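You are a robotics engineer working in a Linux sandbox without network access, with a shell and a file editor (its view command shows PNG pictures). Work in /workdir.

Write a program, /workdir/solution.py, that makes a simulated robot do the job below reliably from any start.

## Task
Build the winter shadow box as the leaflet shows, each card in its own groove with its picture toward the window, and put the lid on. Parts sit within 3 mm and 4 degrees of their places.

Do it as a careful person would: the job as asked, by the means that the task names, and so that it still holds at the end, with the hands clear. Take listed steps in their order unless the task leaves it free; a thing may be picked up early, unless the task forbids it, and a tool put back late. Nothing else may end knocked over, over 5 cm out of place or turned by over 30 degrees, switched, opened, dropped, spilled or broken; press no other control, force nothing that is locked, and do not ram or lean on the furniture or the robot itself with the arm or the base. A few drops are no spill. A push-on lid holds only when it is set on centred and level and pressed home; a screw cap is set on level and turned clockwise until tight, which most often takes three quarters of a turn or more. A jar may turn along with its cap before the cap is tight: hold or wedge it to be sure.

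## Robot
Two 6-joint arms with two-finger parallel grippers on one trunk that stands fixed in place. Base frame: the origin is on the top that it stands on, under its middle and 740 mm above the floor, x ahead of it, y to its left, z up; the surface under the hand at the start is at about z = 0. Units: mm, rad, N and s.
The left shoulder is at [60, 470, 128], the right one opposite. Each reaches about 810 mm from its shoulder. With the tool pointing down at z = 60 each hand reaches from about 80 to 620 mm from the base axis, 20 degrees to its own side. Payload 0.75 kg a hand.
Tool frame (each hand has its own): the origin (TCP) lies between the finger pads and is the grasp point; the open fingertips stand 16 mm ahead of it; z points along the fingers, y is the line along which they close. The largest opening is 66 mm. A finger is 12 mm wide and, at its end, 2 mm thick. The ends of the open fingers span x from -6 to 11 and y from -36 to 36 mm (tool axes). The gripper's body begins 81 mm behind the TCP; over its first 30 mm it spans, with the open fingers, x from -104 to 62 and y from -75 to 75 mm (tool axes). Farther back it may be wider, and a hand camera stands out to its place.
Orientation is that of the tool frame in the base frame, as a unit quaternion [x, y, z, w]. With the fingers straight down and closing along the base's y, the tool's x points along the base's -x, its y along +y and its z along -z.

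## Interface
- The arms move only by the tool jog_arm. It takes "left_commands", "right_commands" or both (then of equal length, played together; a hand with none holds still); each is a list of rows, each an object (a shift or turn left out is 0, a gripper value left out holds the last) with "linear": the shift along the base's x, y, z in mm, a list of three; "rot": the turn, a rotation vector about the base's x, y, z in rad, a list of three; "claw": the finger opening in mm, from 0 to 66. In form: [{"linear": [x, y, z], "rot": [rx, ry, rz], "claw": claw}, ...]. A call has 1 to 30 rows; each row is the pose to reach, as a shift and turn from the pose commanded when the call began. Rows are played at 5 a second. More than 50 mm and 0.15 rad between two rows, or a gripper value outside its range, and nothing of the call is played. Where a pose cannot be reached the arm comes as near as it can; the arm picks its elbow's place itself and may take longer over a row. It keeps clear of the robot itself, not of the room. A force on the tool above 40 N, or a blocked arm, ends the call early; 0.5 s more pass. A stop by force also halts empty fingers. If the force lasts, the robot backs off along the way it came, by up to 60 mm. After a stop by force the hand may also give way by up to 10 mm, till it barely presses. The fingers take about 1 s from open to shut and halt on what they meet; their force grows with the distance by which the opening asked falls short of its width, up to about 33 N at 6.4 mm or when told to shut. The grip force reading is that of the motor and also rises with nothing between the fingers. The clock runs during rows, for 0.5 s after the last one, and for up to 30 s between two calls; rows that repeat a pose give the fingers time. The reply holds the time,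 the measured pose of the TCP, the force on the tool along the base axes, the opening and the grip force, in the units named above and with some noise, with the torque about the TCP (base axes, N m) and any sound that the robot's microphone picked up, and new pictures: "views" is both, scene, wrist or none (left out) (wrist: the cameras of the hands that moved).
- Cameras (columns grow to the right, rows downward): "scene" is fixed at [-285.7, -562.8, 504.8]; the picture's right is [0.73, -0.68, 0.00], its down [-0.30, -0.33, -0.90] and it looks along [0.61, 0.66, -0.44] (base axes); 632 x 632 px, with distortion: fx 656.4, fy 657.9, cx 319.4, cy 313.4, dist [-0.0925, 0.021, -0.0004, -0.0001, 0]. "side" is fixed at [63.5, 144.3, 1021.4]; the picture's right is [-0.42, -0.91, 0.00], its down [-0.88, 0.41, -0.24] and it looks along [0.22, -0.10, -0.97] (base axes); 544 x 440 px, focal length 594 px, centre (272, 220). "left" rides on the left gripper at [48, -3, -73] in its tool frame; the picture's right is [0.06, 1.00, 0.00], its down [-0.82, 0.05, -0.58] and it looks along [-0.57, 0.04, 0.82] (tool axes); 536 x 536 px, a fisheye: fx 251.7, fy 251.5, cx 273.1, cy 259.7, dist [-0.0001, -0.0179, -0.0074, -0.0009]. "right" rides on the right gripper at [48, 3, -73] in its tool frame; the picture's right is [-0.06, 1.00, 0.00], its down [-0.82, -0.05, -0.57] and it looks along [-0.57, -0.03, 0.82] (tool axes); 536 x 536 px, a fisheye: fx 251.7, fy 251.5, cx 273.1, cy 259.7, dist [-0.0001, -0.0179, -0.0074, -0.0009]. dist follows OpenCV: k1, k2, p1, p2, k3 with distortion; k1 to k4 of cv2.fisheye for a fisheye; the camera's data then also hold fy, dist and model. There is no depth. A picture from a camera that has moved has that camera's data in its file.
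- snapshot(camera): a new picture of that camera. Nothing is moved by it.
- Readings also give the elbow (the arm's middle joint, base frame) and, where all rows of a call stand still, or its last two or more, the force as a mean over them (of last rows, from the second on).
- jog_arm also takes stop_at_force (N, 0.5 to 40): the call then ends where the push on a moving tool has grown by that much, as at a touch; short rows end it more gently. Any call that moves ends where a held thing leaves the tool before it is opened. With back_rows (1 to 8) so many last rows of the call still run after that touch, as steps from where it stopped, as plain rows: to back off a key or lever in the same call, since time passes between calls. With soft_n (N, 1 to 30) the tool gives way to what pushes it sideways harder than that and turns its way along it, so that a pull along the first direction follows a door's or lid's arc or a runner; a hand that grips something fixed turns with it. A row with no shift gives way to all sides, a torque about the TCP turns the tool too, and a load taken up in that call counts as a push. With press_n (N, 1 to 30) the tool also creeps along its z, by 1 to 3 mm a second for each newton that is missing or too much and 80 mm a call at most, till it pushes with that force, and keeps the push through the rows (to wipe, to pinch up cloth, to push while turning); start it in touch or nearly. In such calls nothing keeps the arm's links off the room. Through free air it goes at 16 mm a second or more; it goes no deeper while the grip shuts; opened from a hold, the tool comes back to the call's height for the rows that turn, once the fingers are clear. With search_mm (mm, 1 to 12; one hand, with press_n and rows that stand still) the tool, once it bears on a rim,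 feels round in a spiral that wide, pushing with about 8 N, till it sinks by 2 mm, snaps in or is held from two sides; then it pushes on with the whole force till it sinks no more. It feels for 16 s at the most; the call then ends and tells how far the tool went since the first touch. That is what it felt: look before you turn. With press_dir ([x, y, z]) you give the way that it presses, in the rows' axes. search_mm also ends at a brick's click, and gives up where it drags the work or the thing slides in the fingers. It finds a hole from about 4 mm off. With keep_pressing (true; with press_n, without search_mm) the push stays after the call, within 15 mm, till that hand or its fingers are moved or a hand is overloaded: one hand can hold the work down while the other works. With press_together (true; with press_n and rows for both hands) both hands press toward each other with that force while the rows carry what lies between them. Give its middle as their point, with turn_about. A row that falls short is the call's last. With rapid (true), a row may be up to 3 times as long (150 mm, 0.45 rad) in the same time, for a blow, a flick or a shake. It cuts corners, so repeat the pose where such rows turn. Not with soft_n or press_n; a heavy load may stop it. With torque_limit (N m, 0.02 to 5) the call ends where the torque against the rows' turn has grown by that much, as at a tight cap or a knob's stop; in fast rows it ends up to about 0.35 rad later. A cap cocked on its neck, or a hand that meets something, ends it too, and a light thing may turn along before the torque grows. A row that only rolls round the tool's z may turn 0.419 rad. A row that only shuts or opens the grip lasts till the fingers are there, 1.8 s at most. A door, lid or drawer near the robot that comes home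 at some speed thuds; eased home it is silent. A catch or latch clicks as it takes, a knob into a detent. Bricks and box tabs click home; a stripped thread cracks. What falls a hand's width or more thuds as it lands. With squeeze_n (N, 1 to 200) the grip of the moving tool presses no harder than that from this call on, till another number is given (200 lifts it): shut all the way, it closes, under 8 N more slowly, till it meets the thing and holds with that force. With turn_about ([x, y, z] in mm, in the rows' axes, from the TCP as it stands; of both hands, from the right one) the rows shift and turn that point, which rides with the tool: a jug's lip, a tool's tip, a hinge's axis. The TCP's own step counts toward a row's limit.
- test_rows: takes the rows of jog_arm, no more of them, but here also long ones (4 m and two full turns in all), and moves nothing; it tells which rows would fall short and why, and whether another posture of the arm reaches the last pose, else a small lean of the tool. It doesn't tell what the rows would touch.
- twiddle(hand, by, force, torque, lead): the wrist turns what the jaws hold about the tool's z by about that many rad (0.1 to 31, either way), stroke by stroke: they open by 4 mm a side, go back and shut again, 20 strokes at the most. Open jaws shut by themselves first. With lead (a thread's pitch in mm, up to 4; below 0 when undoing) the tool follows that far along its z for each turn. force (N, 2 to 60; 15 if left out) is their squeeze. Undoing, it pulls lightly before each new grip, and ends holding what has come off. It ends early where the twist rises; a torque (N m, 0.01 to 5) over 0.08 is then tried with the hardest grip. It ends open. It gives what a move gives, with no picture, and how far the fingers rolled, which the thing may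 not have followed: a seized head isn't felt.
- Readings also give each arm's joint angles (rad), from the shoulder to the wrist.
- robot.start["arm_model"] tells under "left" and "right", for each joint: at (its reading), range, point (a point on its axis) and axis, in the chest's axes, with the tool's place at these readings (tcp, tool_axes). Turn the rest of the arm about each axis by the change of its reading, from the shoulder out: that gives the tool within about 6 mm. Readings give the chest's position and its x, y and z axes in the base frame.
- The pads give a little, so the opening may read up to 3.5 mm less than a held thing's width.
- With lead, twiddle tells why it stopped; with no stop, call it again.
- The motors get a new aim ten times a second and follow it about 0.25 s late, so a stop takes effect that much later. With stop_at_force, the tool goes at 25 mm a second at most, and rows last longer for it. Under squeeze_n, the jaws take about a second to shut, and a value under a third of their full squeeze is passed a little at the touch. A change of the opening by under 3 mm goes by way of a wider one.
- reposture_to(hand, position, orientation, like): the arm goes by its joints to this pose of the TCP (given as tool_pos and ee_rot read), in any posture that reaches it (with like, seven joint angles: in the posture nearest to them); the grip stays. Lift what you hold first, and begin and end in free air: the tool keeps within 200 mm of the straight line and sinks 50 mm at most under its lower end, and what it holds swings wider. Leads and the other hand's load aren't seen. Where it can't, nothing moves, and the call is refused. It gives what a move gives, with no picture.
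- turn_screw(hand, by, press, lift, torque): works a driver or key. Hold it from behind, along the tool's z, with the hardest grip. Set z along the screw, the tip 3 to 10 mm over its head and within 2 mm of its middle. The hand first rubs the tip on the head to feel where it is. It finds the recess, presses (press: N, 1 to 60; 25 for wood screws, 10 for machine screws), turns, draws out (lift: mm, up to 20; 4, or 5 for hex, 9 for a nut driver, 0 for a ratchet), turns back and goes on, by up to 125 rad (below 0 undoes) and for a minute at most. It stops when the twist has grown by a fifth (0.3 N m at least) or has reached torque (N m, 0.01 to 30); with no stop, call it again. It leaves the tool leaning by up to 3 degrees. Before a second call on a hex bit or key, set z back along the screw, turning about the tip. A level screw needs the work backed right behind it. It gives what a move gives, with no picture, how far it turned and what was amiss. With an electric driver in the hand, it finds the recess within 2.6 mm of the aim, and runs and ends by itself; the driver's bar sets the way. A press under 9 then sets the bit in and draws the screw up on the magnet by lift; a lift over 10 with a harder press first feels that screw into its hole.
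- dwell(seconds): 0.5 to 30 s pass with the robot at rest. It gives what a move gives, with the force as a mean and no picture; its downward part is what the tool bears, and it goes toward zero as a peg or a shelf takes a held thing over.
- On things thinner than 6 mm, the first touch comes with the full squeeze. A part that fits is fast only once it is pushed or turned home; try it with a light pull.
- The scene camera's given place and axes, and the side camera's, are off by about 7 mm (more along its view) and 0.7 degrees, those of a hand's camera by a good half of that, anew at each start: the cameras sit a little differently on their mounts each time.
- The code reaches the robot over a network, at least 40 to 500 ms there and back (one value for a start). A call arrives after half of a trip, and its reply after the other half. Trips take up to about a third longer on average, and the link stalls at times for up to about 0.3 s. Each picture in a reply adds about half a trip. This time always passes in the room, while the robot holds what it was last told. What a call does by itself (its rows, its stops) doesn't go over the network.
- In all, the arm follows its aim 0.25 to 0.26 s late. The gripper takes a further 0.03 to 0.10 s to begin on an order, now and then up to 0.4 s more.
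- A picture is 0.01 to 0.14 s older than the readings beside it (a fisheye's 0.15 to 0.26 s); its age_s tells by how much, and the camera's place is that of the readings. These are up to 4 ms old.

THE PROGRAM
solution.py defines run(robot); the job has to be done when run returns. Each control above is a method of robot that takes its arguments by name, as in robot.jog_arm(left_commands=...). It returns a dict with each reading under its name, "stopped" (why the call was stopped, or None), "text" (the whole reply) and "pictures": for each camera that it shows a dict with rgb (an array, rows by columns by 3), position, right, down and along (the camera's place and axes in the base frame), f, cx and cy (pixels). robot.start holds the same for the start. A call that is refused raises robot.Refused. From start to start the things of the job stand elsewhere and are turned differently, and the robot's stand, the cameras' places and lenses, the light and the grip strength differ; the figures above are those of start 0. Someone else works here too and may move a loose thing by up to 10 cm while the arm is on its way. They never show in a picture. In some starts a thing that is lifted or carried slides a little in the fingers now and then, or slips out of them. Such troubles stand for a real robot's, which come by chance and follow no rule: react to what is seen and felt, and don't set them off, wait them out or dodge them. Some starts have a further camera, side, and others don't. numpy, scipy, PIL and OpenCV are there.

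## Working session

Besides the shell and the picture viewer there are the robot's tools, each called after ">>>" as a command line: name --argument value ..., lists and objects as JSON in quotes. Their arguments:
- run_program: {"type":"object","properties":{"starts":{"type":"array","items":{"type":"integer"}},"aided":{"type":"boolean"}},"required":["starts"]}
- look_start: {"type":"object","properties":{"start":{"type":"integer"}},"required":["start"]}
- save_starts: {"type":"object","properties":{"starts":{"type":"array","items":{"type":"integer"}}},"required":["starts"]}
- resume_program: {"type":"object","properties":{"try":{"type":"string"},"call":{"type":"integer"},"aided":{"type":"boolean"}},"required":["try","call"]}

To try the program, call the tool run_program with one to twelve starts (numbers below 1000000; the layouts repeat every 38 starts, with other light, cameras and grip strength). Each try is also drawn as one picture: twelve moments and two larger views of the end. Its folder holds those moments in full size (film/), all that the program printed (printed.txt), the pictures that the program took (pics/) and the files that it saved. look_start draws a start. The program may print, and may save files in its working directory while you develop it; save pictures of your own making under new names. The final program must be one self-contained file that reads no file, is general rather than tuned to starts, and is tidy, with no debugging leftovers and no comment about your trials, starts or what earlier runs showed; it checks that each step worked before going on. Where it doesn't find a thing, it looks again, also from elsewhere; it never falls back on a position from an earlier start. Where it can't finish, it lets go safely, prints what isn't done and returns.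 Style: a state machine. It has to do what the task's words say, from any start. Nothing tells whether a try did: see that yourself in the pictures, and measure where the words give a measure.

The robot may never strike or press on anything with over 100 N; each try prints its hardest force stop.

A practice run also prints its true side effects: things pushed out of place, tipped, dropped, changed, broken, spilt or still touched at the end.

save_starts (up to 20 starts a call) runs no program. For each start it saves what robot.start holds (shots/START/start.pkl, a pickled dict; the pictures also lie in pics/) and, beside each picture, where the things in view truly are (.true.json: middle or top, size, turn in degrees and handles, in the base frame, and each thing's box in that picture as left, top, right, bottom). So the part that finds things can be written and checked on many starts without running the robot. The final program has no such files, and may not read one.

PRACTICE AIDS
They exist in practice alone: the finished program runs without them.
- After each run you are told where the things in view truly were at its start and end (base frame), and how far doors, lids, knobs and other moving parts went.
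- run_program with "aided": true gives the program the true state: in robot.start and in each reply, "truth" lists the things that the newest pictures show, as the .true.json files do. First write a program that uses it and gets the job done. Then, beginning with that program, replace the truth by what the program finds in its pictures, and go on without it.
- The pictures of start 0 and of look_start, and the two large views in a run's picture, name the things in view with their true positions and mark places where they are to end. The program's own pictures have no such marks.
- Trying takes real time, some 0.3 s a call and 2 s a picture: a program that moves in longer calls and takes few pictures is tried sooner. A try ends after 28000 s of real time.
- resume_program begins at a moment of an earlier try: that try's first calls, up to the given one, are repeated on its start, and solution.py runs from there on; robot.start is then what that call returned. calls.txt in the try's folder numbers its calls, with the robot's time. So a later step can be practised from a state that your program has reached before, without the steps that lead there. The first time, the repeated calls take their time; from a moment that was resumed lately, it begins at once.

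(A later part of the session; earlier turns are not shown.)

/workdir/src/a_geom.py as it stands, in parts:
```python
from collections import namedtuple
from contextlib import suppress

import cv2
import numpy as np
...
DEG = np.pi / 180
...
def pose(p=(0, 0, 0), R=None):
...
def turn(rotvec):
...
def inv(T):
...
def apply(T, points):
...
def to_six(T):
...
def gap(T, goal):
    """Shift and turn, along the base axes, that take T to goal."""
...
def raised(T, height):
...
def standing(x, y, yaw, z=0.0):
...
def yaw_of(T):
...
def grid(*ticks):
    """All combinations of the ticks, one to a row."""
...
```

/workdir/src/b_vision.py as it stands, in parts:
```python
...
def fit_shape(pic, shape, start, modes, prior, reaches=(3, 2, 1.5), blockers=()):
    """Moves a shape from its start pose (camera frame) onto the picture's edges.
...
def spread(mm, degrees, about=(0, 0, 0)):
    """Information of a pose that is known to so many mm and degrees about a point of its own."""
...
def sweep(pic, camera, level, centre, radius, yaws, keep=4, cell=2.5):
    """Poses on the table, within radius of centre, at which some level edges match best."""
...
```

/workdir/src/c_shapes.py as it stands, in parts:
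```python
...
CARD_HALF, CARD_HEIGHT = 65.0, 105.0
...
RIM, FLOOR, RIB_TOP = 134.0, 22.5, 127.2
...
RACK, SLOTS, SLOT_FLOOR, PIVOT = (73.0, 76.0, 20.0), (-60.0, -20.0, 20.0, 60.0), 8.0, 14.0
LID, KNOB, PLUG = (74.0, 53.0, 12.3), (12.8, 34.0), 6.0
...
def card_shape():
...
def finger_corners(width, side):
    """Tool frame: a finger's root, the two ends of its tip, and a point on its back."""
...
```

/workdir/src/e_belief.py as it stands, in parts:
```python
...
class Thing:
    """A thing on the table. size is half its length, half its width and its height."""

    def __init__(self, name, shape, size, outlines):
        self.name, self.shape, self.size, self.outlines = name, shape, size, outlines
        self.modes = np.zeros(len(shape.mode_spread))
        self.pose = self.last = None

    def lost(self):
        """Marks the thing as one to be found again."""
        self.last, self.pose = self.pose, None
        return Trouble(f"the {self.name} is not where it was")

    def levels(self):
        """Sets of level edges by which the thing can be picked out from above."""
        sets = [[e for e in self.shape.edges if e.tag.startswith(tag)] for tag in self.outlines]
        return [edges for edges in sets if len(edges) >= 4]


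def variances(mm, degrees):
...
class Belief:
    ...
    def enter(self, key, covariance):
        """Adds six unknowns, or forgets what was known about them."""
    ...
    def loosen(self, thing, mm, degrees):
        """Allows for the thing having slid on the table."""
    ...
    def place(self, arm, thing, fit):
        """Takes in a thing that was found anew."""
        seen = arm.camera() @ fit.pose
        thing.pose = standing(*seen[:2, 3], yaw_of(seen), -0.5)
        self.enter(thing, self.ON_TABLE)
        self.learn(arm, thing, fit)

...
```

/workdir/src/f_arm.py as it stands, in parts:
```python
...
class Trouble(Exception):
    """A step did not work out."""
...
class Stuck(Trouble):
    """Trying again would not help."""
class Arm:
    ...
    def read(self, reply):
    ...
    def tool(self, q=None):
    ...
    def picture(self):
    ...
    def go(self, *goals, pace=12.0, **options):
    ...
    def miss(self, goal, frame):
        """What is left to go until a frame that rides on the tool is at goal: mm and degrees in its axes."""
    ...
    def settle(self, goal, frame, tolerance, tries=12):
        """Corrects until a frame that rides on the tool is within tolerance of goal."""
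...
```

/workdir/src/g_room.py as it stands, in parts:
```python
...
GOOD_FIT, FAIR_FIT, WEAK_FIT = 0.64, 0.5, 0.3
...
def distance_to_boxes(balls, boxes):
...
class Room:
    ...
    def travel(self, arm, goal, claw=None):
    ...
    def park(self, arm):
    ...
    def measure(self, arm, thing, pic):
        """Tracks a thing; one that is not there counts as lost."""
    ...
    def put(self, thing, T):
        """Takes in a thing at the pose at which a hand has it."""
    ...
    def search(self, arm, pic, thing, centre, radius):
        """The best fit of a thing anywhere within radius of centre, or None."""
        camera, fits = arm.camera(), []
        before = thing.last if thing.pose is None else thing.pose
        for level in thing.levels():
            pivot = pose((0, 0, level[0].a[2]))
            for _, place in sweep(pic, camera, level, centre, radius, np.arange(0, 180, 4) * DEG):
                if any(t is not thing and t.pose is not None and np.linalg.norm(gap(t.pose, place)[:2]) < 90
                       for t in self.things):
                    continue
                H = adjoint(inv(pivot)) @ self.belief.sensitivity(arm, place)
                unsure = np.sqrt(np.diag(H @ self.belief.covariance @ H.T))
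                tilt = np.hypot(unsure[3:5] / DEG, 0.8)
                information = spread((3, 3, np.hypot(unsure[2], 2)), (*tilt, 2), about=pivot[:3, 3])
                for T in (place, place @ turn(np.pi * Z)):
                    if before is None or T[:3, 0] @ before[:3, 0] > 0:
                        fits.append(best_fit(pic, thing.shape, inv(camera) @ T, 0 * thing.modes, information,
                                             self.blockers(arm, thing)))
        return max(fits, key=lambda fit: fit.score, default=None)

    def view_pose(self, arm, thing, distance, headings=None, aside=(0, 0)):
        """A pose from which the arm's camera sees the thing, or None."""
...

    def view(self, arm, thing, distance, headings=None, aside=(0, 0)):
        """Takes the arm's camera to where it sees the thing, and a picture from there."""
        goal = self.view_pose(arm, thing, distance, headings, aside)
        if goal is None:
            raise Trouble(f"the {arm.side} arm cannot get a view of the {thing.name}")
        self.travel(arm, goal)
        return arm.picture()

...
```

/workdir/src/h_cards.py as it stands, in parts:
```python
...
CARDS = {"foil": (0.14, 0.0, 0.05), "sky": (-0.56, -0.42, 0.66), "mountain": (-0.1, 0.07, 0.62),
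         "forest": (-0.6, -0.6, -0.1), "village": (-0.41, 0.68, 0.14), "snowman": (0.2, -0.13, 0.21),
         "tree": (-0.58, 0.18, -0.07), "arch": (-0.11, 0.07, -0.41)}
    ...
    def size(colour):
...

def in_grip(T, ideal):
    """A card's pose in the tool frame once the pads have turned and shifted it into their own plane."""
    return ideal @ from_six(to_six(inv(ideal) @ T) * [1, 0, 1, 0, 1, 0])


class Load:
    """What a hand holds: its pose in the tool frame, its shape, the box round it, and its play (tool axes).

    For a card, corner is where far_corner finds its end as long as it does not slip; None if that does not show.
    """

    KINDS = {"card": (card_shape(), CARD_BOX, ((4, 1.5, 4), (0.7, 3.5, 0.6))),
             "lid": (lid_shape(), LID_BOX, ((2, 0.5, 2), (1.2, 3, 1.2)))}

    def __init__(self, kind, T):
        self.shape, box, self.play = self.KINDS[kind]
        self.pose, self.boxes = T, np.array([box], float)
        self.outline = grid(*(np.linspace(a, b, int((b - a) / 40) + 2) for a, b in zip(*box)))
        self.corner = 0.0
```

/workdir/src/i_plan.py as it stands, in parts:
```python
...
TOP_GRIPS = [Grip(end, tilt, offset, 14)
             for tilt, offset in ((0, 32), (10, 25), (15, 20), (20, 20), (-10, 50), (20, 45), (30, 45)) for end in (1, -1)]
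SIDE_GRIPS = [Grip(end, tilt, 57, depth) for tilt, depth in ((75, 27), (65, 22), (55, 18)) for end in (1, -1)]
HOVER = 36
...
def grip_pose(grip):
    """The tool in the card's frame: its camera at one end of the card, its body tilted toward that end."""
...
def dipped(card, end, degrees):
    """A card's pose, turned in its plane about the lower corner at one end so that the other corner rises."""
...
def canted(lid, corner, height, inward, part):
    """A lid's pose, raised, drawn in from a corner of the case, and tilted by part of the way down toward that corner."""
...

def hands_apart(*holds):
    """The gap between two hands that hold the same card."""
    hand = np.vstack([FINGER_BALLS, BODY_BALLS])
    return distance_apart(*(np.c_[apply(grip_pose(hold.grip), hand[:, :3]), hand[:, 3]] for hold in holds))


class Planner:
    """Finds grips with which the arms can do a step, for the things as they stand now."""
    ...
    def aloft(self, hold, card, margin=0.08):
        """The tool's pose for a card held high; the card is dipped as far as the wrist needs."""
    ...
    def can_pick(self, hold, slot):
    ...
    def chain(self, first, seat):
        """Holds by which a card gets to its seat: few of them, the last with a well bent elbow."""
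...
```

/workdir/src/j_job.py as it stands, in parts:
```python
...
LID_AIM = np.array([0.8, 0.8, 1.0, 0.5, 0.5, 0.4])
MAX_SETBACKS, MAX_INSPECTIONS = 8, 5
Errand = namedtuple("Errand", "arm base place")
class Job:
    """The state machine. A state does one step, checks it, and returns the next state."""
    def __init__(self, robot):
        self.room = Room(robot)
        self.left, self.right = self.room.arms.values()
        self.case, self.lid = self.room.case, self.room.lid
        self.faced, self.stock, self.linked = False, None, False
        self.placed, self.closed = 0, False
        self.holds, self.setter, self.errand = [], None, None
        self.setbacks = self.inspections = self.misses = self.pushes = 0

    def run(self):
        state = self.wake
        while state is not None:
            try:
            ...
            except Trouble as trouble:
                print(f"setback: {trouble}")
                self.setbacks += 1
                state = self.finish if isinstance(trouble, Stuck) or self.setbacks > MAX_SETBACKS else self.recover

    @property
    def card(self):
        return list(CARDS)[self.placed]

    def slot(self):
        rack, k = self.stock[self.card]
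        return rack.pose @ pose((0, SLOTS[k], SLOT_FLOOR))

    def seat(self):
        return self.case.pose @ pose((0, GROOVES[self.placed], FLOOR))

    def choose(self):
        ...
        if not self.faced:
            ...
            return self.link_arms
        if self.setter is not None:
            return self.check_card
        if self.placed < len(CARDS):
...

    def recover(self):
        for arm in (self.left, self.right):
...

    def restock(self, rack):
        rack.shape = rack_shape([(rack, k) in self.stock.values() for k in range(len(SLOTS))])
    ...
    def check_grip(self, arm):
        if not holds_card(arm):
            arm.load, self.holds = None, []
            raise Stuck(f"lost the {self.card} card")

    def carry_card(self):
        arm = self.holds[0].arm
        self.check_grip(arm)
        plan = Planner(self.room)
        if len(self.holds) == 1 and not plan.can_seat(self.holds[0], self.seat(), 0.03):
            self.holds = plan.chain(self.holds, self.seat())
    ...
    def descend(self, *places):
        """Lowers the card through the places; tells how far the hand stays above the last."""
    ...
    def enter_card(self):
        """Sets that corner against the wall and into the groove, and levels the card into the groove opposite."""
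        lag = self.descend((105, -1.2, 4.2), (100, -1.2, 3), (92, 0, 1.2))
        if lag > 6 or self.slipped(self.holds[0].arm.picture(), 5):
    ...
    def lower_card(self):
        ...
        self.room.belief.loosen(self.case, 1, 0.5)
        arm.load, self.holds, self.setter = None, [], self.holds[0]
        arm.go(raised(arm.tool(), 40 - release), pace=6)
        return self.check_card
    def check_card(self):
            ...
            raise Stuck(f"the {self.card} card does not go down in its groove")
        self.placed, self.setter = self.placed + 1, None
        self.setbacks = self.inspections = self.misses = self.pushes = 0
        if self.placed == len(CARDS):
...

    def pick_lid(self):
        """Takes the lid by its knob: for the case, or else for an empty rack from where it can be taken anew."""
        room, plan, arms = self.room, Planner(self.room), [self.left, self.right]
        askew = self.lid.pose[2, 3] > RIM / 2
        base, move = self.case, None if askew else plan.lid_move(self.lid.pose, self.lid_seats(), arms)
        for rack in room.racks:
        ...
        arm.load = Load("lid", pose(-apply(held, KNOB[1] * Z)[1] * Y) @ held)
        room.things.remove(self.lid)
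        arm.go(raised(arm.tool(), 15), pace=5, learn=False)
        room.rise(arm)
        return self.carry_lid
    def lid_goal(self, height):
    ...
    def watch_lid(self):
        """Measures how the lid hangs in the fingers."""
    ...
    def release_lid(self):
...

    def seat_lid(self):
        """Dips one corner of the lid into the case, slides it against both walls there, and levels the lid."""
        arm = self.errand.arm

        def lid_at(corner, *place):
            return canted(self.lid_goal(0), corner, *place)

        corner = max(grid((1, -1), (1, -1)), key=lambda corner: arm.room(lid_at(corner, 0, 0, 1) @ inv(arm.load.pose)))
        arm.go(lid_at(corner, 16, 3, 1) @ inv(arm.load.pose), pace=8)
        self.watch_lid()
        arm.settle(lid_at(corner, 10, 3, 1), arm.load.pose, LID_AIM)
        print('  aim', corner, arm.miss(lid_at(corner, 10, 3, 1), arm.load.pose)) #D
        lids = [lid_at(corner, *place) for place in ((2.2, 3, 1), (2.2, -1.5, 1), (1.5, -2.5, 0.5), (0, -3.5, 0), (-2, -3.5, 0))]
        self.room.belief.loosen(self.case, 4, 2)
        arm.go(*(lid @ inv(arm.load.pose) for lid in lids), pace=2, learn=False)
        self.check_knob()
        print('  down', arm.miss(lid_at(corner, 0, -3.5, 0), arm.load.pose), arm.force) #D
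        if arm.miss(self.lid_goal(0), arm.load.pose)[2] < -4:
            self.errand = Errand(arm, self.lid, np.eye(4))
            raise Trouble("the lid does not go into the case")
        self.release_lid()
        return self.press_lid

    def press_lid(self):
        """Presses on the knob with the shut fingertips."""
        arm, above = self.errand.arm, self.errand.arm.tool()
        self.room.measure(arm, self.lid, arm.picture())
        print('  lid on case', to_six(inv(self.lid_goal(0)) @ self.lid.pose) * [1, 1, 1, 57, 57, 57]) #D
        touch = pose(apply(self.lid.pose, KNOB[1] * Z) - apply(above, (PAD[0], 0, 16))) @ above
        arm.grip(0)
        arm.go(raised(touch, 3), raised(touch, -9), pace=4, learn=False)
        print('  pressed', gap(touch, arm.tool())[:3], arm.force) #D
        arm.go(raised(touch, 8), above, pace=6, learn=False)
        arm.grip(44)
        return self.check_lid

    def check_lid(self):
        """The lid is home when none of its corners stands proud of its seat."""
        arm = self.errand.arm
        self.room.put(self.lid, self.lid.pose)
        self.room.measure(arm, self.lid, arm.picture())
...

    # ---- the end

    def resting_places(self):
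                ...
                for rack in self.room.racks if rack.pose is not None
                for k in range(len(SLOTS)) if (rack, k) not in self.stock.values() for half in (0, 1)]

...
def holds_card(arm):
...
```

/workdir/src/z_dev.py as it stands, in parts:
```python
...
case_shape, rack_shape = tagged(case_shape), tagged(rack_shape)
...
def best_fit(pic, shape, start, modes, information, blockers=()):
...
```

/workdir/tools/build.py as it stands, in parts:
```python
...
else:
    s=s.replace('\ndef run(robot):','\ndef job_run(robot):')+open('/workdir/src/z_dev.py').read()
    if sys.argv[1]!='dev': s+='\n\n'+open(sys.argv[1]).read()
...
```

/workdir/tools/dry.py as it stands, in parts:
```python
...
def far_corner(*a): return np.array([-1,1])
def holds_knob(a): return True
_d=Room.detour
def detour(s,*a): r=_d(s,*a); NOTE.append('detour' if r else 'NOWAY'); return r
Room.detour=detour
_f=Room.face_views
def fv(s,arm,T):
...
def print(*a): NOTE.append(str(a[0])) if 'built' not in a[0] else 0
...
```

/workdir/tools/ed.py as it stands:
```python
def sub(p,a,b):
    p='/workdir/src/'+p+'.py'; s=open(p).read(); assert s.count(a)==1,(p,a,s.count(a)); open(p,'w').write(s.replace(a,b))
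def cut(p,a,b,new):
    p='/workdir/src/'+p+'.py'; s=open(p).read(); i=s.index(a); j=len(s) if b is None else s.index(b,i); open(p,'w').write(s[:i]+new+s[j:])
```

View /workdir/v/a.png

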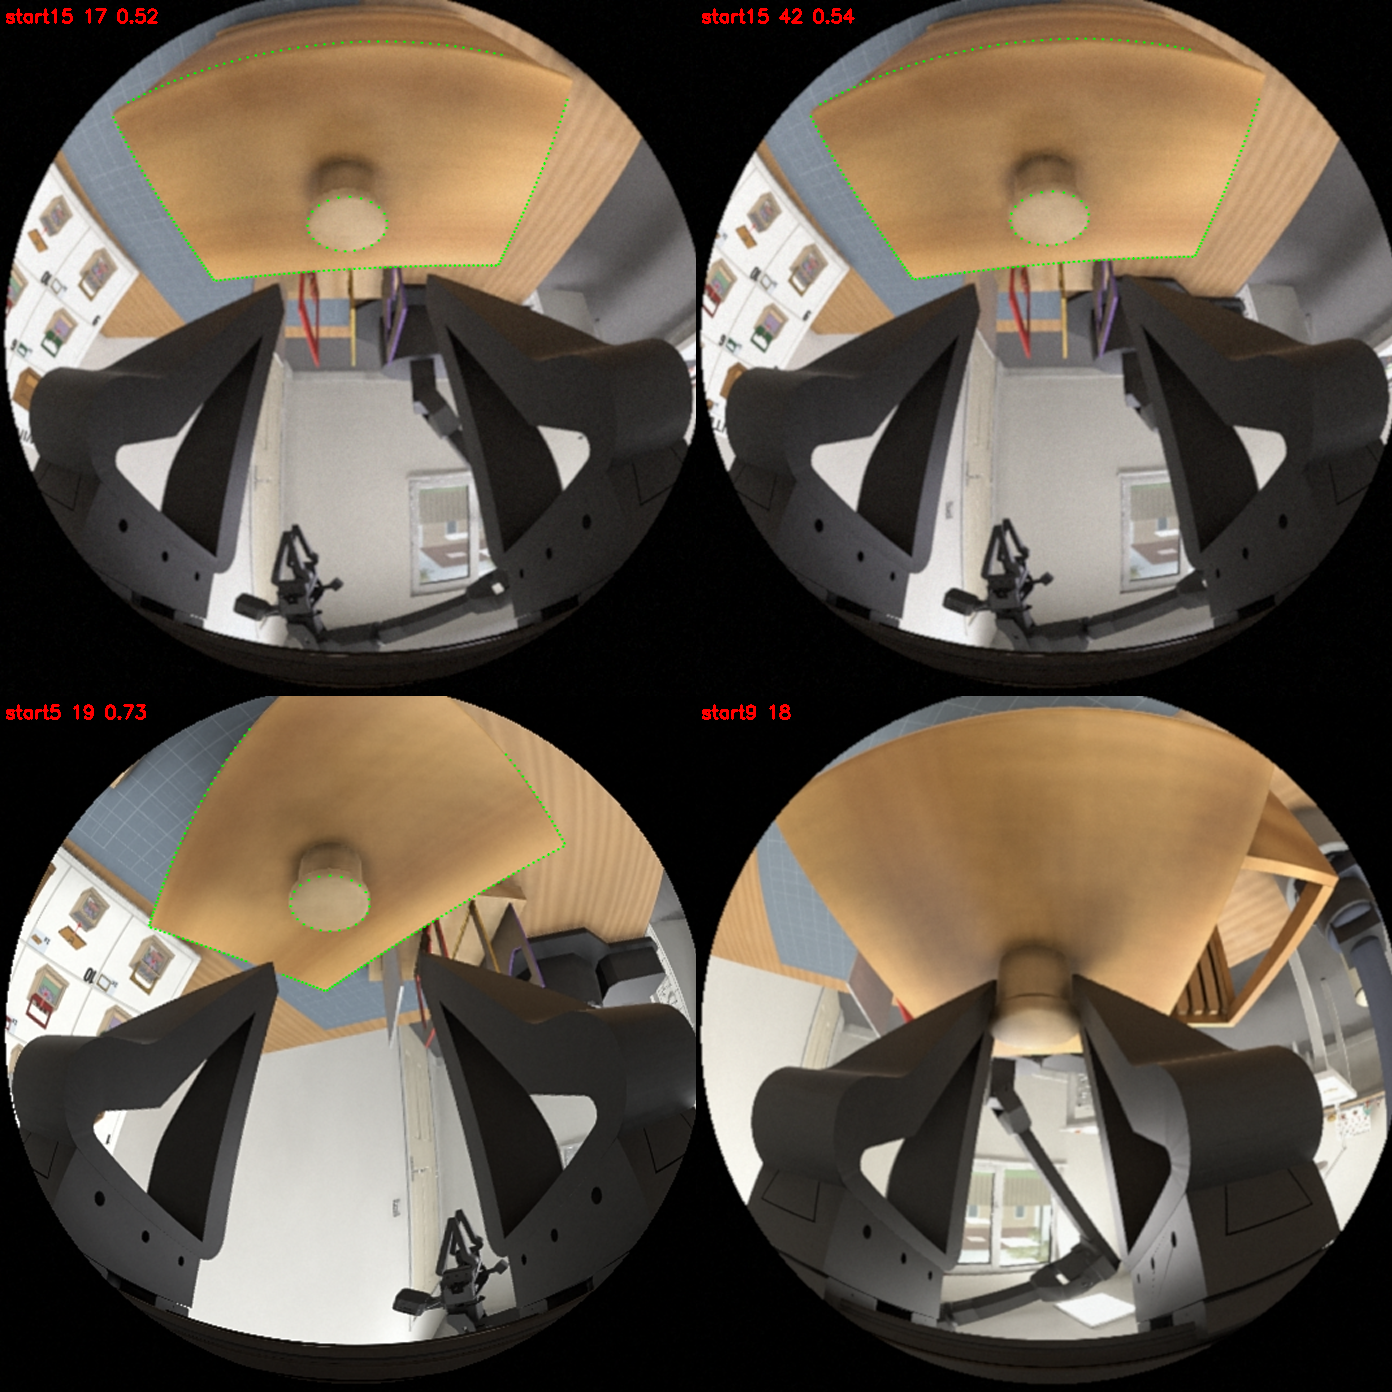

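```bash
cd /workdir/tools && cat > e_tmp.py <<'EOF'
from ed import *
cut('j_job', '''    def seat_lid(self):''', '''    # ---- the end''', '''    def seat_lid(self):
        """Dips one corner of the lid into the case, slides it against both walls there, and levels the lid."""
        arm = self.errand.arm

        def lid_at(corner, *place):
            return canted(self.lid_goal(0), corner, *place)

        corners = [c for c in grid((1, -1), (1, -1)) if arm.room(lid_at(c, 0, 0, 1) @ inv(arm.load.pose)) > 0.05] or [np.ones(2)]
        corner = corners[-self.setbacks % len(corners)]
        arm.go(lid_at(corner, 16, 3, 1) @ inv(arm.load.pose), pace=8)
        self.watch_lid()
        arm.settle(lid_at(corner, 10, 3, 1), arm.load.pose, LID_AIM)
        print('  aim', corner, arm.miss(lid_at(corner, 10, 3, 1), arm.load.pose)) #D
        self.room.belief.loosen(self.case, 4, 2)
        for places in (((2.8, 3, 1), (2.8, -4.5, 1)), ((1.5, -4.5, 0.5), (0, -3.5, 0), (-1, 0, 0))):
            arm.go(*(lid_at(corner, *place) @ inv(arm.load.pose) for place in places), pace=2, learn=False)
            print('  down', arm.miss(lid_at(corner, *places[-1]), arm.load.pose), arm.force) #D
        return self.press_lid

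    def press_lid(self):
        """Presses the lid home, and lets go only if it bears at the height of its seat."""
        arm = self.errand.arm
        arm.go(self.lid_goal(-8) @ inv(arm.load.pose), pace=3, learn=False)
        self.watch_lid()
        heights = self.lid_heights(arm.tool() @ arm.load.pose)
        print('  pressed', heights, arm.force) #D
        if not -5.5 < heights.mean() < 3 or np.ptp(heights) > 12:
            self.errand = Errand(arm, self.lid, np.eye(4))
            raise Trouble("the lid does not go into the case")
        arm.go(self.lid_goal(0) @ inv(arm.load.pose), pace=3, learn=False)
        self.release_lid()
        return self.choose

    def lid_heights(self, lid):
        """How far the corners of the lid at this pose stand over their seats."""
        return apply(inv(self.case.pose) @ lid, grid((-1, 1), (-1, 1), [0]) * LID)[:, 2] - (RIM - PLUG)

    def check_lid(self):
        """Looks down on the lid to see that none of its corners stands proud."""
        room = self.room
        arm = room.viewer(self.lid, 160, self.errand.arm)
        room.put(self.lid, self.lid.pose)
        room.measure(arm, self.lid, room.view(arm, self.lid, 160))
        print('  lid on case', self.lid_heights(self.lid.pose)) #D
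        self.closed = self.lid_heights(self.lid.pose).max() < 3.5
        if not self.closed:
            self.note(Trouble("the lid is not home"))
        return self.finish if self.closed or self.setbacks > MAX_SETBACKS else self.pick_lid

''')
sub('j_job','''                print(f"setback: {trouble}")
                self.setbacks += 1
                state =''','''                self.note(trouble)
                state =''')
sub('j_job','''    @property
    def card(self):''','''    def note(self, trouble):
        print(f"setback: {trouble}")
        self.setbacks += 1

    @property
    def card(self):''')
cut('j_job','''    def slot(self):''','''    def seat(self):''','''    def slot(self):
        """Where the card stands: in its slot, or as it was found after a fall."""
        rack, k = self.stock[self.card]
        return rack.pose @ (pose((0, SLOTS[k], SLOT_FLOOR)) if self.stray is None else self.stray)

''')
cut('j_job','''        if self.setter is not None:
            return self.check_card''','''    def recover(self):''','''        if self.holds:
            return self.carry_card
        if self.setter is not None:
            return self.check_card
        if self.placed < len(CARDS):
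            return self.find_card if self.taken else self.pick_card
        if self.lid not in self.room.things:
            return self.carry_lid
        return self.check_lid if self.lid_on_case() else self.pick_lid

''')
sub('j_job','''        self.holds, self.setter, self.errand = [], None, None
''','''        self.taken, self.stray = False, None
        self.holds, self.setter, self.errand = [], None, None
''')
sub('j_job','''        askew = self.lid.pose[2, 3] > RIM / 2
        base, move = self.case, None if askew else''','''        base, move = self.case, None if self.lid_on_case() else''')
sub('j_job','''    def pick_lid(self):''','''    def lid_on_case(self):
        return self.lid.pose[2, 3] > RIM / 2

    def pick_lid(self):''')
sub('j_job','''        room.things.remove(self.lid)
''','''        room.things.remove(self.lid)
        self.lid.floors = (0, RACK[2], RIM - PLUG / 2)
''')
cut('j_job','''    def restock(self, rack):''','''    def carry_card(self):''','''    def stocked(self, rack):
        """Which slots of a rack hold cards that have not been touched."""
        untouched = list(CARDS)[self.placed + (self.taken or self.stray is not None):]
        return [any(self.stock[card] == (rack, k) for card in untouched) for k in range(len(SLOTS))]

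    def pick_card(self):
        room, plan = self.room, Planner(self.room)
        rack, k = self.stock[self.card]
        others = [(rack.pose, box) for box in rack.shape.boxes]
        holds = [h for h in plan.holds(TOP_GRIPS + SIDE_GRIPS) if plan.can_pick(h, self.slot())
                 and (self.stray is None or fingers_clear(self.slot() @ grip_pose(h.grip), others))]
        holds = plan.chain(holds, self.seat())
        print('  ', self.card, [(h.arm.side, *h.grip) for h in holds]) #D
        arm, grip = holds[0]
        G, look = grip_pose(grip), room.measure
        room.park(room.other(arm))
        if grip in SIDE_GRIPS:
            room.measure(arm, rack, room.view(arm, rack, 200))
            look = room.track
        room.travel(arm, self.slot() @ pose((grip.depth + HOVER) * Z) @ G, claw=18)
        look(arm, rack, arm.picture())
        arm.go(self.slot() @ pose((grip.depth + 9) * Z) @ G)
        look(arm, rack, arm.picture())
        card = self.slot() @ pose((0, 0.5 * rack.modes[k], 0))
        arm.go(card @ G, pace=6)
        arm.settle(card, inv(G), (1.5, 2.5, 1.5, 1.2, 0.7, 0.7))
        arm.grip(0)
        print('  width', arm.width, arm.miss(card, inv(G))) #D
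        if not holds_card(arm):
            arm.grip(18)
            self.taken = self.stray is not None
            raise Trouble(f"missed the {self.card} card")
        arm.load, self.holds, self.taken = Load("card", in_grip(inv(arm.tool()) @ card, inv(G))), holds, True
        rack.shape = rack_shape(self.stocked(rack))
        arm.go(raised(arm.tool(), 20), pace=5, learn=False)
        dev_drop(self, arm, card) #D
        arm.go(plan.aloft(holds[0], raised(card, 140), 0.02))
        return self.inspect_card if self.stray is not None and len(holds) == 1 else self.carry_card

    def check_grip(self, arm):
        if not holds_card(arm):
            arm.load, self.holds = None, []
            raise Trouble(f"the {self.card} card slipped out")

    def find_card(self):
        """Looks for a card that has slipped out. It can be taken again if it still stands in or on its rack."""
        room, (rack, k) = self.room, self.stock[self.card]
        arm, sights = room.viewer(rack, 200, self.left), []
        for aside in ((0, -90), (0, 90), (70, 0), (-70, 0)):
            goal = room.view_pose(arm, rack, 200, aside=aside)
            if goal is not None:
                room.travel(arm, goal, claw=66)
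                pic = arm.picture()
                seen = room.measure(arm, rack, pic).pose
                sights.append((pic, seen, room.blockers(arm, None)))
        score, self.stray = fallen_card(sights, self.stocked(rack), k)
        print('  stray', round(score, 2), to_six(self.stray) * [1, 1, 1, 57, 57, 57]) #D
        if score < FAIR_FIT:
            raise Stuck(f"the {self.card} card does not stand where it can be taken again")
        self.taken = False
        return self.pick_card

''')
sub('j_job','''        self.check_grip(arm)
        plan = Planner(self.room)
        if len''','''        self.check_grip(arm)
        plan, self.setter = Planner(self.room), None
        if len''')
sub('j_job','''        lag = self.descend((105''','''        self.setter = self.holds[0]
        lag = self.descend((105''')
sub('j_job','''        arm.load, self.holds, self.setter = None, [], self.holds[0]
''','''        arm.load, self.holds = None, []
''')
sub('j_job','''        self.placed, self.setter = self.placed + 1, None
''','''        self.placed, self.setter, self.taken, self.stray = self.placed + 1, None, False, None
''')
sub('j_job','''                for k in range(len(SLOTS)) if (rack, k) not in self.stock.values() for half in (0, 1)]''','''                for k, stocked in enumerate(self.stocked(rack)) if not stocked for half in (0, 1)]''')
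sub('i_plan','''def hands_apart(''','''def fingers_clear(tool, boxes):
    """Whether the half open fingertips at this pose keep clear of the boxes."""
    tips = np.vstack([finger_corners(18, side)[1:4] for side in (-1, 1)])
    points = apply(tool, np.vstack([np.linspace(tips, tips * [1, 0, 1], 5).reshape(-1, 3)]))
    return distance_to_boxes(np.c_[points, np.full(len(points), 3.0)], boxes) > 0


def hands_apart(''')
sub('h_cards','''def in_grip(''','''def stands(stocked, k):
    """Poses in a rack's frame in which a card from slot k may stand after a fall: in a slot, or leaning on a card."""
    for j in range(max(k - 1, 0), min(k + 2, len(SLOTS))):
        for shift in range(-48, 49, 16):
            if stocked[j]:
                for away in np.sign(k - j) * np.array([25, 38, 51]):
                    yield pose((shift, SLOTS[j] + away, RACK[2])) @ turn(np.arcsin(away / CARD_HEIGHT) * X)
            else:
                slope = (RACK[2] - SLOT_FLOOR) / (2 * CARD_HALF - abs(shift))
                yield dipped(pose((shift, SLOTS[j], SLOT_FLOOR)), -np.sign(shift), slope / DEG)


def fallen_card(sights, stocked, k):
    """The score and the pose, in its rack's frame, of a card that has fallen back.

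    Each sight is a picture, the rack's pose in its camera's frame, and the boxes that may hide the card.
    """
    shape, none, found = card_shape(), np.zeros(0), []
    information = spread((6, 3, 2), (3, 1.5, 1.5))
    for pic, rack, blockers in sights[:2]:
        for T in stands(stocked, k):
            card = inv(rack) @ best_fit(pic, shape, rack @ T, none, information, blockers).pose
            fits = [fit_shape(other, shape, seen @ card, none, (seen @ card, spread(1, 0.5)), blockers=boxes)
                    for other, seen, boxes in sights]
            met, shown = sum((part for fit in fits for part in fit.support.values()), np.zeros(2))
            found.append((met / (shown + 30), card))
    return max(found, key=lambda item: item[0], default=(0, np.eye(4)))


def in_grip(''')
sub('g_room','''    def view(self, arm''','''    def viewer(self, thing, distance, first):
        """The arm that can look at the thing, first if that can; the other is parked."""
        arm = first if self.view_pose(first, thing, distance) is not None else self.other(first)
        self.park(self.other(arm))
        return arm

    def view(self, arm''')
sub('g_room','''        for level in thing.levels():
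            pivot = pose((0, 0, level[0].a[2]))
            for _, place in sweep(pic, camera, level, centre, radius, np.arange(0, 180, 4) * DEG):
                if any(t is not thing and t.pose is not None and np.linalg.norm(gap(t.pose, place)[:2]) < 90
                       for t in self.things):
                    continue
''','''        for level, floor in product(thing.levels(), thing.floors):
            pivot = pose((0, 0, level[0].a[2]))
            for _, place in sweep(pic, raised(camera, -floor), level, centre, radius, np.arange(0, 180, 4) * DEG):
                place = raised(place, floor)
                beneath = [t.size[2] for t in self.things
                           if t is not thing and t.pose is not None and np.linalg.norm(gap(t.pose, place)[:2]) < 90]
                if abs(max(beneath, default=0) - floor) > 10:
                    continue
''')
sub('a_geom','''from contextlib import suppress
''','''from contextlib import suppress
from itertools import product
''')
sub('e_belief','''        self.pose = self.last = None
''','''        self.pose = self.last = None
        self.floors = (0,)
''')
sub('e_belief','''size is half its length, half its width and its height."""''','''size is half its length, half its width and its height.

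    floors are the heights at which it may stand.
    """''')
sub('e_belief','''        thing.pose = standing(*seen[:2, 3], yaw_of(seen), -0.5)
        self.enter(thing, self.ON_TABLE)
''','''        floor = min(thing.floors, key=lambda floor: abs(floor - seen[2, 3]))
        thing.pose = standing(*seen[:2, 3], yaw_of(seen), floor - 0.5)
        self.enter(thing, self.ON_TABLE + (floor > 0) * variances(3, 2))
''')
open('/workdir/src/z_dev.py','a').write('''def dev_drop(job, arm, card): pass
''') if 'dev_drop' not in open('/workdir/src/z_dev.py').read() else 0
EOF
python3 e_tmp.py; cat build.py; python3 dry.py 3 0 3 9 14
```

```text
import sys,glob
s=''.join(open(f).read() for f in sorted(glob.glob('/workdir/src/[a-y]_*.py')))
if len(sys.argv)==1: s=''.join(l for l in s.splitlines(True) if not l.rstrip().endswith('#D'))
else:
    s=s.replace('\ndef run(robot):','\ndef job_run(robot):')+open('/workdir/src/z_dev.py').read()
    if sys.argv[1]!='dev': s+='\n\n'+open(sys.argv[1]).read()
compile(s,'solution.py','exec'); open('/workdir/solution.py','w').write(s); print(s.count('\n'),'lines')
0 detourx2 HO detourx2 HOx2 detourx2 lid:r30>case setback: the lid does not go into the case lid:r30>lid lid:r30>case setback: the lid does not go into the case lid:r30>lid lid:r30>case setback: the lid does not go into the case lid 11s
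3 c1 lid:r0>rack lid:l15>case setback: the lid does not go into the case lid:l15>lid lid:l15>case setback: the lid does not go into the case lid:l15>lid lid:l15>case setback: the lid does not go into the case lid:l15>lid lid:l15>cas 8s
9 lid:r30>case setback: the lid does not go into the case lid:r30>lid lid:r30>case setback: the lid does not go into the case lid:r30>lid lid:r30>case setback: the lid does not go into the case lid:r30>lid lid:r30>case setback: the  6s
14 HO detour HO detour HO detour HO detour lid:r0>rack lid:l15>case setback: the lid does not go into the case lid:l15>lid lid:l15>case setback: the lid does not go into the case lid:l15>lid lid:l15>case setback: the lid does not go  14s
```

```bash
cd /workdir/tools && cat > e_tmp.py <<'EOF'
from ed import *
sub('j_job','''        return self.inspect_card if self.stray is not None and len(holds) == 1 else self.carry_card
''','''        return self.carry_card
''')
sub('j_job','''        rack.shape = rack_shape(self.stocked(rack))
''','''        arm.load.corner = 0.0 if self.stray is None else np.inf
        rack.shape = rack_shape(self.stocked(rack))
''')
sub('h_cards','''as long as it does not slip; None if that does not show.
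''','''as long as it does not slip: None if that does not
    show, and infinite while the card's pose is too unsure to go on with.
''')
sub('h_cards','''        self.corner = 0.0
''','''        self.corner = 0.0
''')
s=open('dry.py').read()
s=s.replace("def holds_knob(a): return True\n","def holds_knob(a): return True\n_lh=Job.lid_heights\nJob.lid_heights=lambda s,l: np.maximum(_lh(s,l),0)\ndef dev_drop(*a): pass\n")
open('dry.py','w').write(s)
EOF
python3 e_tmp.py; python3 dry.py 3 0 3 9 14; cat > ../exp/trouble.py <<'EOF'
DONE = set()
def once(key):
    if key in DONE: return False
    DONE.add(key); return True
def dev_drop(job, arm, card):
    rng = np.random.default_rng(int(abs(card[0, 3]) * 100))
    G = inv(arm.load.pose); end = job.holds[0].grip.end
    if job.placed == 0 and once('h1'):
        s = rng.uniform(10, 45); print('  DROP in slot', s)
        arm.go(dipped(card @ pose((0, 0, 14)), -end, 10) @ G, dipped(card @ pose((end * s, 0, 5)), -end, 12) @ G, pace=5, learn=False)
        arm.grip(6); arm.go(raised(arm.tool(), 40)); arm.grip(0)
    if job.placed == 4 and once('drop'):
        s = rng.uniform(20, 35); print('  DROP from above', s)
        arm.go(dipped(card @ pose((end * s, 0, rng.uniform(16, 35))), -end, 15) @ G, pace=8, learn=False)
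        arm.grip(4); arm.go(raised(arm.tool(), 30)); arm.grip(0)
def displace(job, thing):
    rng = np.random.default_rng(int(abs(thing.pose[0, 3]) * 100)); a = rng.uniform(0, 6.28); d = rng.uniform(30, 100)
    thing.pose = pose((d * np.cos(a), d * np.sin(a), 0)) @ thing.pose @ turn(rng.uniform(-10, 10) * DEG * Z); print('  DISPLACE', thing.name, d)
_cc, _pc = Job.carry_card, Job.pick_card
def carry_card(self):
    if self.placed == 1 and len(self.holds) == 1 and once('case'): displace(self, self.case)
    return _cc(self)
def pick_card(self):
    if self.placed == 2 and once('rack'): displace(self, self.stock[self.card][0])
    return _pc(self)
Job.carry_card, Job.pick_card = carry_card, pick_card
EOF
cd .. && python3 tools/build.py exp/trouble.py
```

```text
0 detourx2 HO detourx2 HOx2 detourx2 lid:r30>case 8s
3 c1 lid:r0>rack lid:l15>case 4s
9 lid:r30>case 3s
14 HO detour HO detour HO detour HO detour lid:r0>rack lid:l15>case 11s
2176 lines
```

>>> run_program --starts '[40,43,44,47,49,51]' --aided true

```text
start 40: the program ran to its end; ended at 737 s after 365 calls; force stops 0; side effects: none; picture: runs/022_start40/film.png
truly, at the start (base frame, mm): shadow box case middle [254.0, 87.0, 67.0], turned -87.0 degrees; foil card middle [375.0, 285.0, 61.0], turned -120.0 degrees; sky card middle [263.0, -87.0, 61.0], turned -90.0 degrees; mountain card middle [271.0, 346.0, 61.0], turned -120.0 degrees; forest card middle [343.0, -87.0, 61.0], turned -90.0 degrees; village card middle [340.0, 306.0, 61.0], turned -120.0 degrees; snowman card middle [224.0, -87.0, 61.0], turned -90.0 degrees; tree card middle [304.0, -87.0, 61.0], turned -90.0 degrees; arch card middle [306.0, 326.0, 61.0], turned -120.0 degrees; shadow box lid middle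 [350.0, -259.0, 17.0], turned -8.0 degrees; slotted rack middle [282.0, -87.0, 10.0], turned -90.0 degrees; slotted rack middle [325.0, 315.0, 10.0], turned -120.0 degrees; leaflet middle [555.0, 26.0, 131.0], turned -93.0 degrees; lock bar middle [337.0, -374.0, 10.0], turned -90.0 degrees; letter u block middle [222.0, -381.0, 12.0], turned -93.0 degrees; letter e block middle [376.0, -442.0, 12.0], turned -87.0 degrees
truly, at the end (base frame, mm): shadow box case middle [255.0, 88.0, 67.0], turned -86.0 degrees; foil card middle [294.0, 92.0, 75.0], turned -86.0 degrees; sky card middle [283.0, 91.0, 75.0], turned -86.0 degrees; mountain card middle [271.0, 90.0, 75.0], turned -86.0 degrees; forest card middle [261.0, 89.0, 75.0], turned -86.0 degrees; village card middle [250.0, 88.0, 75.0], turned -86.0 degrees; snowman card middle [239.0, 88.0, 75.0], turned -86.0 degrees; tree card middle [227.0, 87.0, 75.0], turned -86.0 degrees; arch card middle [217.0, 86.0, 75.0], turned -86.0 degrees; shadow box lid middle [255.0, 88.0, 145.0], turned 94.0 degrees; letter i block middle [220.0, -504.0, 12.0], turned -90.0 degrees; letter e block middle [301.0, -500.0, 12.0], turned -92.0 degrees; letter r block middle [222.0, -443.0, 12.0], turned -97.0 degrees; spacing block middle [297.0, -443.0, 9.0], turned -95.0 degrees; letter h block middle [377.0, -501.0, 12.0], turned -91.0 degrees; letter u block middle [222.0, -381.0, 12.0], turned -93.0 degrees
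The shadow box is built and closed. | push 0 insp 1 back 0 HO 1 setbacks ['the foil card slipped out', 'the case is not where it was', 'the rack is not where it was', 'the village card slipped out']

start 43: the program ran to its end; ended at 194 s after 62 calls; force stops 0; side effects: none; picture: runs/022_start43/film.png
truly, at the start (base frame, mm): shadow box case middle [215.0, 97.0, 67.0], turned 24.0 degrees; foil card middle [258.0, 292.0, 61.0], turned -113.0 degrees; sky card middle [264.0, -80.0, 61.0], turned -85.0 degrees; mountain card middle [147.0, 339.0, 61.0], turned -113.0 degrees; forest card middle [343.0, -72.0, 61.0], turned -85.0 degrees; village card middle [221.0, 308.0, 61.0], turned -113.0 degrees; snowman card middle [224.0, -83.0, 61.0], turned -85.0 degrees; tree card middle [304.0, -76.0, 61.0], turned -85.0 degrees; arch card middle [184.0, 324.0, 61.0], turned -113.0 degrees; shadow box lid middle [81.0, -142.0, 15.0], turned 160.0 degrees; slotted rack middle [282.0, -78.0, 10.0], turned -85.0 degrees; leaflet middle [556.0, 9.0, 131.0], turned -93.0 degrees; slotted rack middle [204.0, 315.0, 10.0], turned -113.0 degrees; lock bar middle [337.0, -374.0, 10.0], turned -90.0 degrees; letter u block middle [222.0, -381.0, 12.0], turned -93.0 degrees; letter e block middle [376.0, -442.0, 12.0], turned -87.0 degrees
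truly, at the end (base frame, mm): shadow box case middle [215.0, 97.0, 67.0], turned 24.0 degrees; foil card middle [305.0, 254.0, 12.0], turned -113.0 degrees; sky card middle [264.0, -80.0, 61.0], turned -85.0 degrees; mountain card middle [147.0, 339.0, 61.0], turned -113.0 degrees; forest card middle [343.0, -72.0, 61.0], turned -85.0 degrees; village card middle [221.0, 308.0, 61.0], turned -113.0 degrees; snowman card middle [224.0, -83.0, 61.0], turned -85.0 degrees; tree card middle [304.0, -76.0, 61.0], turned -85.0 degrees; arch card middle [184.0, 324.0, 61.0], turned -113.0 degrees; shadow box lid middle [81.0, -142.0, 15.0], turned 160.0 degrees; letter i block middle [220.0, -504.0, 12.0], turned -90.0 degrees; letter e block middle [302.0, -500.0, 12.0], turned -92.0 degrees; letter r block middle [222.0, -443.0, 12.0], turned -97.0 degrees; spacing block middle [297.0, -443.0, 9.0], turned -95.0 degrees; letter u block middle [222.0, -381.0, 12.0], turned -93.0 degrees; letter h block middle [377.0, -501.0, 12.0], turned -91.0 degrees
Not done: the foil card, the sky card, the mountain card, th | push 0 insp 0 back 0 HO 0 setbacks ['the foil card slipped out', 'no grip takes the card to its groove', 'no grip takes the card to its groove', 'no grip takes the card to its groove', 'no grip takes the card to its groove', 'no grip takes the card to its groove', 'no grip takes the card to its groove', 'no grip takes the card to its groove', 'no grip takes the card to its groove']

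start 44: the program ran to its end; ended at 685 s after 360 calls; force stops 0; side effects: none; picture: runs/022_start44/film.png
truly, at the start (base frame, mm): shadow box case middle [393.0, 146.0, 67.0], turned -95.0 degrees; foil card middle [365.0, 365.0, 61.0], turned -81.0 degrees; sky card middle [192.0, 78.0, 60.0], turned -101.0 degrees; mountain card middle [247.0, 346.0, 61.0], turned -81.0 degrees; forest card middle [271.0, 62.0, 62.0], turned -101.0 degrees; village card middle [326.0, 359.0, 61.0], turned -81.0 degrees; snowman card middle [153.0, 86.0, 59.0], turned -101.0 degrees; tree card middle [231.0, 70.0, 61.0], turned -101.0 degrees; arch card middle [286.0, 353.0, 61.0], turned -81.0 degrees; shadow box lid middle [216.0, -111.0, 17.0], turned 13.0 degrees; slotted rack middle [308.0, 356.0, 10.0], turned -81.0 degrees; letter i block middle [270.0, -454.0, 12.0], turned -90.0 degrees; letter e block middle [351.0, -450.0, 12.0], turned -92.0 degrees; letter r block middle [272.0, -393.0, 12.0], turned -97.0 degrees; spacing block middle [347.0, -393.0, 9.0], turned -95.0 degrees; letter h block middle [427.0, -451.0, 12.0], turned -91.0 degrees
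truly, at the end (base frame, mm): shadow box case middle [393.0, 146.0, 67.0], turned -95.0 degrees; foil card middle [431.0, 142.0, 75.0], turned -95.0 degrees; sky card middle [421.0, 143.0, 75.0], turned -95.0 degrees; mountain card middle [409.0, 144.0, 75.0], turned -95.0 degrees; forest card middle [398.0, 145.0, 75.0], turned -95.0 degrees; village card middle [387.0, 146.0, 75.0], turned -95.0 degrees; snowman card middle [376.0, 147.0, 75.0], turned -95.0 degrees; tree card middle [365.0, 148.0, 75.0], turned -95.0 degrees; arch card middle [355.0, 149.0, 75.0], turned -95.0 degrees; shadow box lid middle [393.0, 146.0, 145.0], turned -95.0 degrees; letter i block middle [270.0, -454.0, 12.0], turned -90.0 degrees; letter r block middle [272.0, -393.0, 12.0], turned -97.0 degrees; letter e block middle [351.0, -450.0, 12.0], turned -92.0 degrees; steel chase middle [312.0, -610.0, 8.0], turned -90.0 degrees; spacing block middle [347.0, -393.0, 9.0], turned -95.0 degrees; slotted rack middle [305.0, 356.0, 10.0], turned -80.0 degrees
The shadow box is built and closed. | push 0 insp 2 back 0 HO 0 setbacks ['the foil card slipped out', 'missed the foil card', 'the case is not where it was', 'the rack is not where it was', 'the village card slipped out']

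start 47: the program ran to its end; ended at 767 s after 420 calls; force stops 0; side effects: none; picture: runs/022_start47/film.png
truly, at the start (base frame, mm): shadow box case middle [199.0, 93.0, 67.0], turned -56.0 degrees; foil card middle [261.0, 315.0, 61.0], turned -74.0 degrees; sky card middle [247.0, -95.0, 61.0], turned -89.0 degrees; mountain card middle [146.0, 281.0, 61.0], turned -74.0 degrees; forest card middle [327.0, -94.0, 61.0], turned -89.0 degrees; village card middle [222.0, 304.0, 61.0], turned -74.0 degrees; snowman card middle [207.0, -95.0, 61.0], turned -89.0 degrees; tree card middle [287.0, -94.0, 61.0], turned -89.0 degrees; arch card middle [184.0, 293.0, 61.0], turned -74.0 degrees; shadow box lid middle [123.0, -255.0, 16.0], turned -1.0 degrees; slotted rack middle [265.0, -94.0, 10.0], turned -89.0 degrees; slotted rack middle [205.0, 299.0, 10.0], turned -74.0 degrees; leaflet middle [581.0, 84.0, 131.0], turned -91.0 degrees; lock bar middle [337.0, -374.0, 10.0], turned -90.0 degrees; letter u block middle [222.0, -381.0, 12.0], turned -93.0 degrees; letter e block middle [376.0, -442.0, 12.0], turned -87.0 degrees
truly, at the end (base frame, mm): shadow box case middle [194.0, 95.0, 67.0], turned -58.0 degrees; foil card middle [227.0, 116.0, 75.0], turned -58.0 degrees; sky card middle [217.0, 109.0, 75.0], turned -58.0 degrees; mountain card middle [208.0, 104.0, 75.0], turned -58.0 degrees; forest card middle [199.0, 98.0, 75.0], turned -58.0 degrees; village card middle [190.0, 92.0, 75.0], turned -58.0 degrees; snowman card middle [179.0, 86.0, 75.0], turned -58.0 degrees; tree card middle [170.0, 80.0, 75.0], turned -58.0 degrees; arch card middle [162.0, 75.0, 75.0], turned -58.0 degrees; shadow box lid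 middle [194.0, 95.0, 145.0], turned 122.0 degrees; letter i block middle [220.0, -504.0, 12.0], turned -90.0 degrees; letter e block middle [302.0, -500.0, 12.0], turned -92.0 degrees; letter r block middle [222.0, -443.0, 12.0], turned -97.0 degrees; spacing block middle [297.0, -443.0, 9.0], turned -95.0 degrees; letter u block middle [222.0, -381.0, 12.0], turned -93.0 degrees; letter h block middle [377.0, -501.0, 12.0], turned -91.0 degrees
The shadow box is built and closed. | push 0 insp 4 back 0 HO 0 setbacks ['the foil card slipped out', 'the case is not where it was', 'the rack is not where it was', 'the village card slipped out']

start 49: the program ran to its end; ended at 701 s after 372 calls; force stops 0; side effects: none; picture: runs/022_start49/film.png
truly, at the start (base frame, mm): shadow box case middle [248.0, 101.0, 67.0], turned -144.0 degrees; foil card middle [373.0, 326.0, 61.0], turned -76.0 degrees; sky card middle [245.0, -82.0, 61.0], turned -87.0 degrees; mountain card middle [256.0, 297.0, 61.0], turned -76.0 degrees; forest card middle [325.0, -78.0, 61.0], turned -87.0 degrees; village card middle [334.0, 317.0, 61.0], turned -76.0 degrees; snowman card middle [205.0, -83.0, 61.0], turned -87.0 degrees; tree card middle [285.0, -80.0, 61.0], turned -87.0 degrees; arch card middle [295.0, 307.0, 61.0], turned -76.0 degrees; shadow box lid middle [266.0, -257.0, 17.0], turned 176.0 degrees; slotted rack middle [263.0, -81.0, 10.0], turned -87.0 degrees; slotted rack middle [316.0, 312.0, 10.0], turned -76.0 degrees; leaflet middle [560.0, 98.0, 131.0], turned -86.0 degrees; lock bar middle [337.0, -374.0, 10.0], turned -90.0 degrees; letter u block middle [222.0, -381.0, 12.0], turned -93.0 degrees; letter e block middle [376.0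, -442.0, 12.0], turned -87.0 degrees
truly, at the end (base frame, mm): shadow box case middle [247.0, 102.0, 67.0], turned -144.0 degrees; foil card middle [269.0, 71.0, 75.0], turned -144.0 degrees; sky card middle [263.0, 80.0, 75.0], turned -144.0 degrees; mountain card middle [256.0, 88.0, 75.0], turned -144.0 degrees; forest card middle [250.0, 98.0, 75.0], turned -144.0 degrees; village card middle [244.0, 107.0, 75.0], turned -144.0 degrees; snowman card middle [237.0, 116.0, 75.0], turned -144.0 degrees; tree card middle [230.0, 125.0, 75.0], turned -144.0 degrees; arch card middle [224.0, 133.0, 75.0], turned -144.0 degrees; shadow box lid middle [246.0, 102.0, 145.0], turned -144.0 degrees; letter i block middle [220.0, -504.0, 12.0], turned -90.0 degrees; letter e block middle [302.0, -500.0, 12.0], turned -92.0 degrees; letter r block middle [222.0, -443.0, 12.0], turned -97.0 degrees; spacing block middle [297.0, -443.0, 9.0], turned -95.0 degrees; letter u block middle [222.0, -381.0, 12.0], turned -93.0 degrees; letter h block middle [377.0, -501.0, 12.0], turned -91.0 degrees
The shadow box is built and closed. | push 0 insp 3 back 0 HO 0 setbacks ['the foil card slipped out', 'the case is not where it was', 'the rack is not where it was', 'the village card slipped out']

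start 51: the program ran to its end; ended at 879 s after 423 calls; force stops 0; side effects: none; picture: runs/022_start51/film.png
truly, at the start (base frame, mm): shadow box case middle [163.0, 87.0, 66.0], turned -12.0 degrees; foil card middle [392.0, 238.0, 61.0], turned -130.0 degrees; sky card middle [239.0, -99.0, 61.0], turned -82.0 degrees; mountain card middle [300.0, 314.0, 61.0], turned -130.0 degrees; forest card middle [318.0, -89.0, 61.0], turned -82.0 degrees; village card middle [362.0, 263.0, 61.0], turned -130.0 degrees; snowman card middle [199.0, -104.0, 61.0], turned -82.0 degrees; tree card middle [279.0, -94.0, 61.0], turned -82.0 degrees; arch card middle [331.0, 289.0, 61.0], turned -130.0 degrees; shadow box lid middle [482.0, -252.0, 16.0], turned 152.0 degrees; slotted rack middle [257.0, -97.0, 10.0], turned -82.0 degrees; slotted rack middle [347.0, 275.0, 10.0], turned -130.0 degrees; leaflet middle [571.0, 86.0, 131.0], turned -90.0 degrees; lock bar middle [337.0, -374.0, 10.0], turned -90.0 degrees; letter u block middle [222.0, -381.0, 12.0], turned -93.0 degrees; letter e block middle [376.0, -442.0, 12.0], turned -87.0 degrees
truly, at the end (base frame, mm): shadow box case middle [163.0, 87.0, 66.0], turned -14.0 degrees; foil card middle [173.0, 124.0, 74.0], turned -14.0 degrees; sky card middle [170.0, 114.0, 74.0], turned -14.0 degrees; mountain card middle [167.0, 103.0, 74.0], turned -14.0 degrees; forest card middle [164.0, 92.0, 74.0], turned -14.0 degrees; village card middle [162.0, 82.0, 74.0], turned -14.0 degrees; snowman card middle [160.0, 71.0, 74.0], turned -13.0 degrees; tree card middle [156.0, 61.0, 74.0], turned -14.0 degrees; arch card middle [153.0, 49.0, 74.0], turned -14.0 degrees; shadow box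 lid middle [163.0, 88.0, 144.0], turned 166.0 degrees; letter i block middle [220.0, -504.0, 12.0], turned -90.0 degrees; letter e block middle [302.0, -500.0, 12.0], turned -92.0 degrees; letter r block middle [222.0, -443.0, 12.0], turned -97.0 degrees; spacing block middle [297.0, -443.0, 9.0], turned -95.0 degrees; letter h block middle [377.0, -501.0, 12.0], turned -91.0 degrees; letter u block middle [222.0, -381.0, 12.0], turned -93.0 degrees
The shadow box is built and closed. | push 0 insp 7 back 0 HO 0 setbacks ['the foil card slipped out', 'the case is not where it was', 'the rack is not where it was', 'the village card slipped out', 'the lid is not where it was']
```

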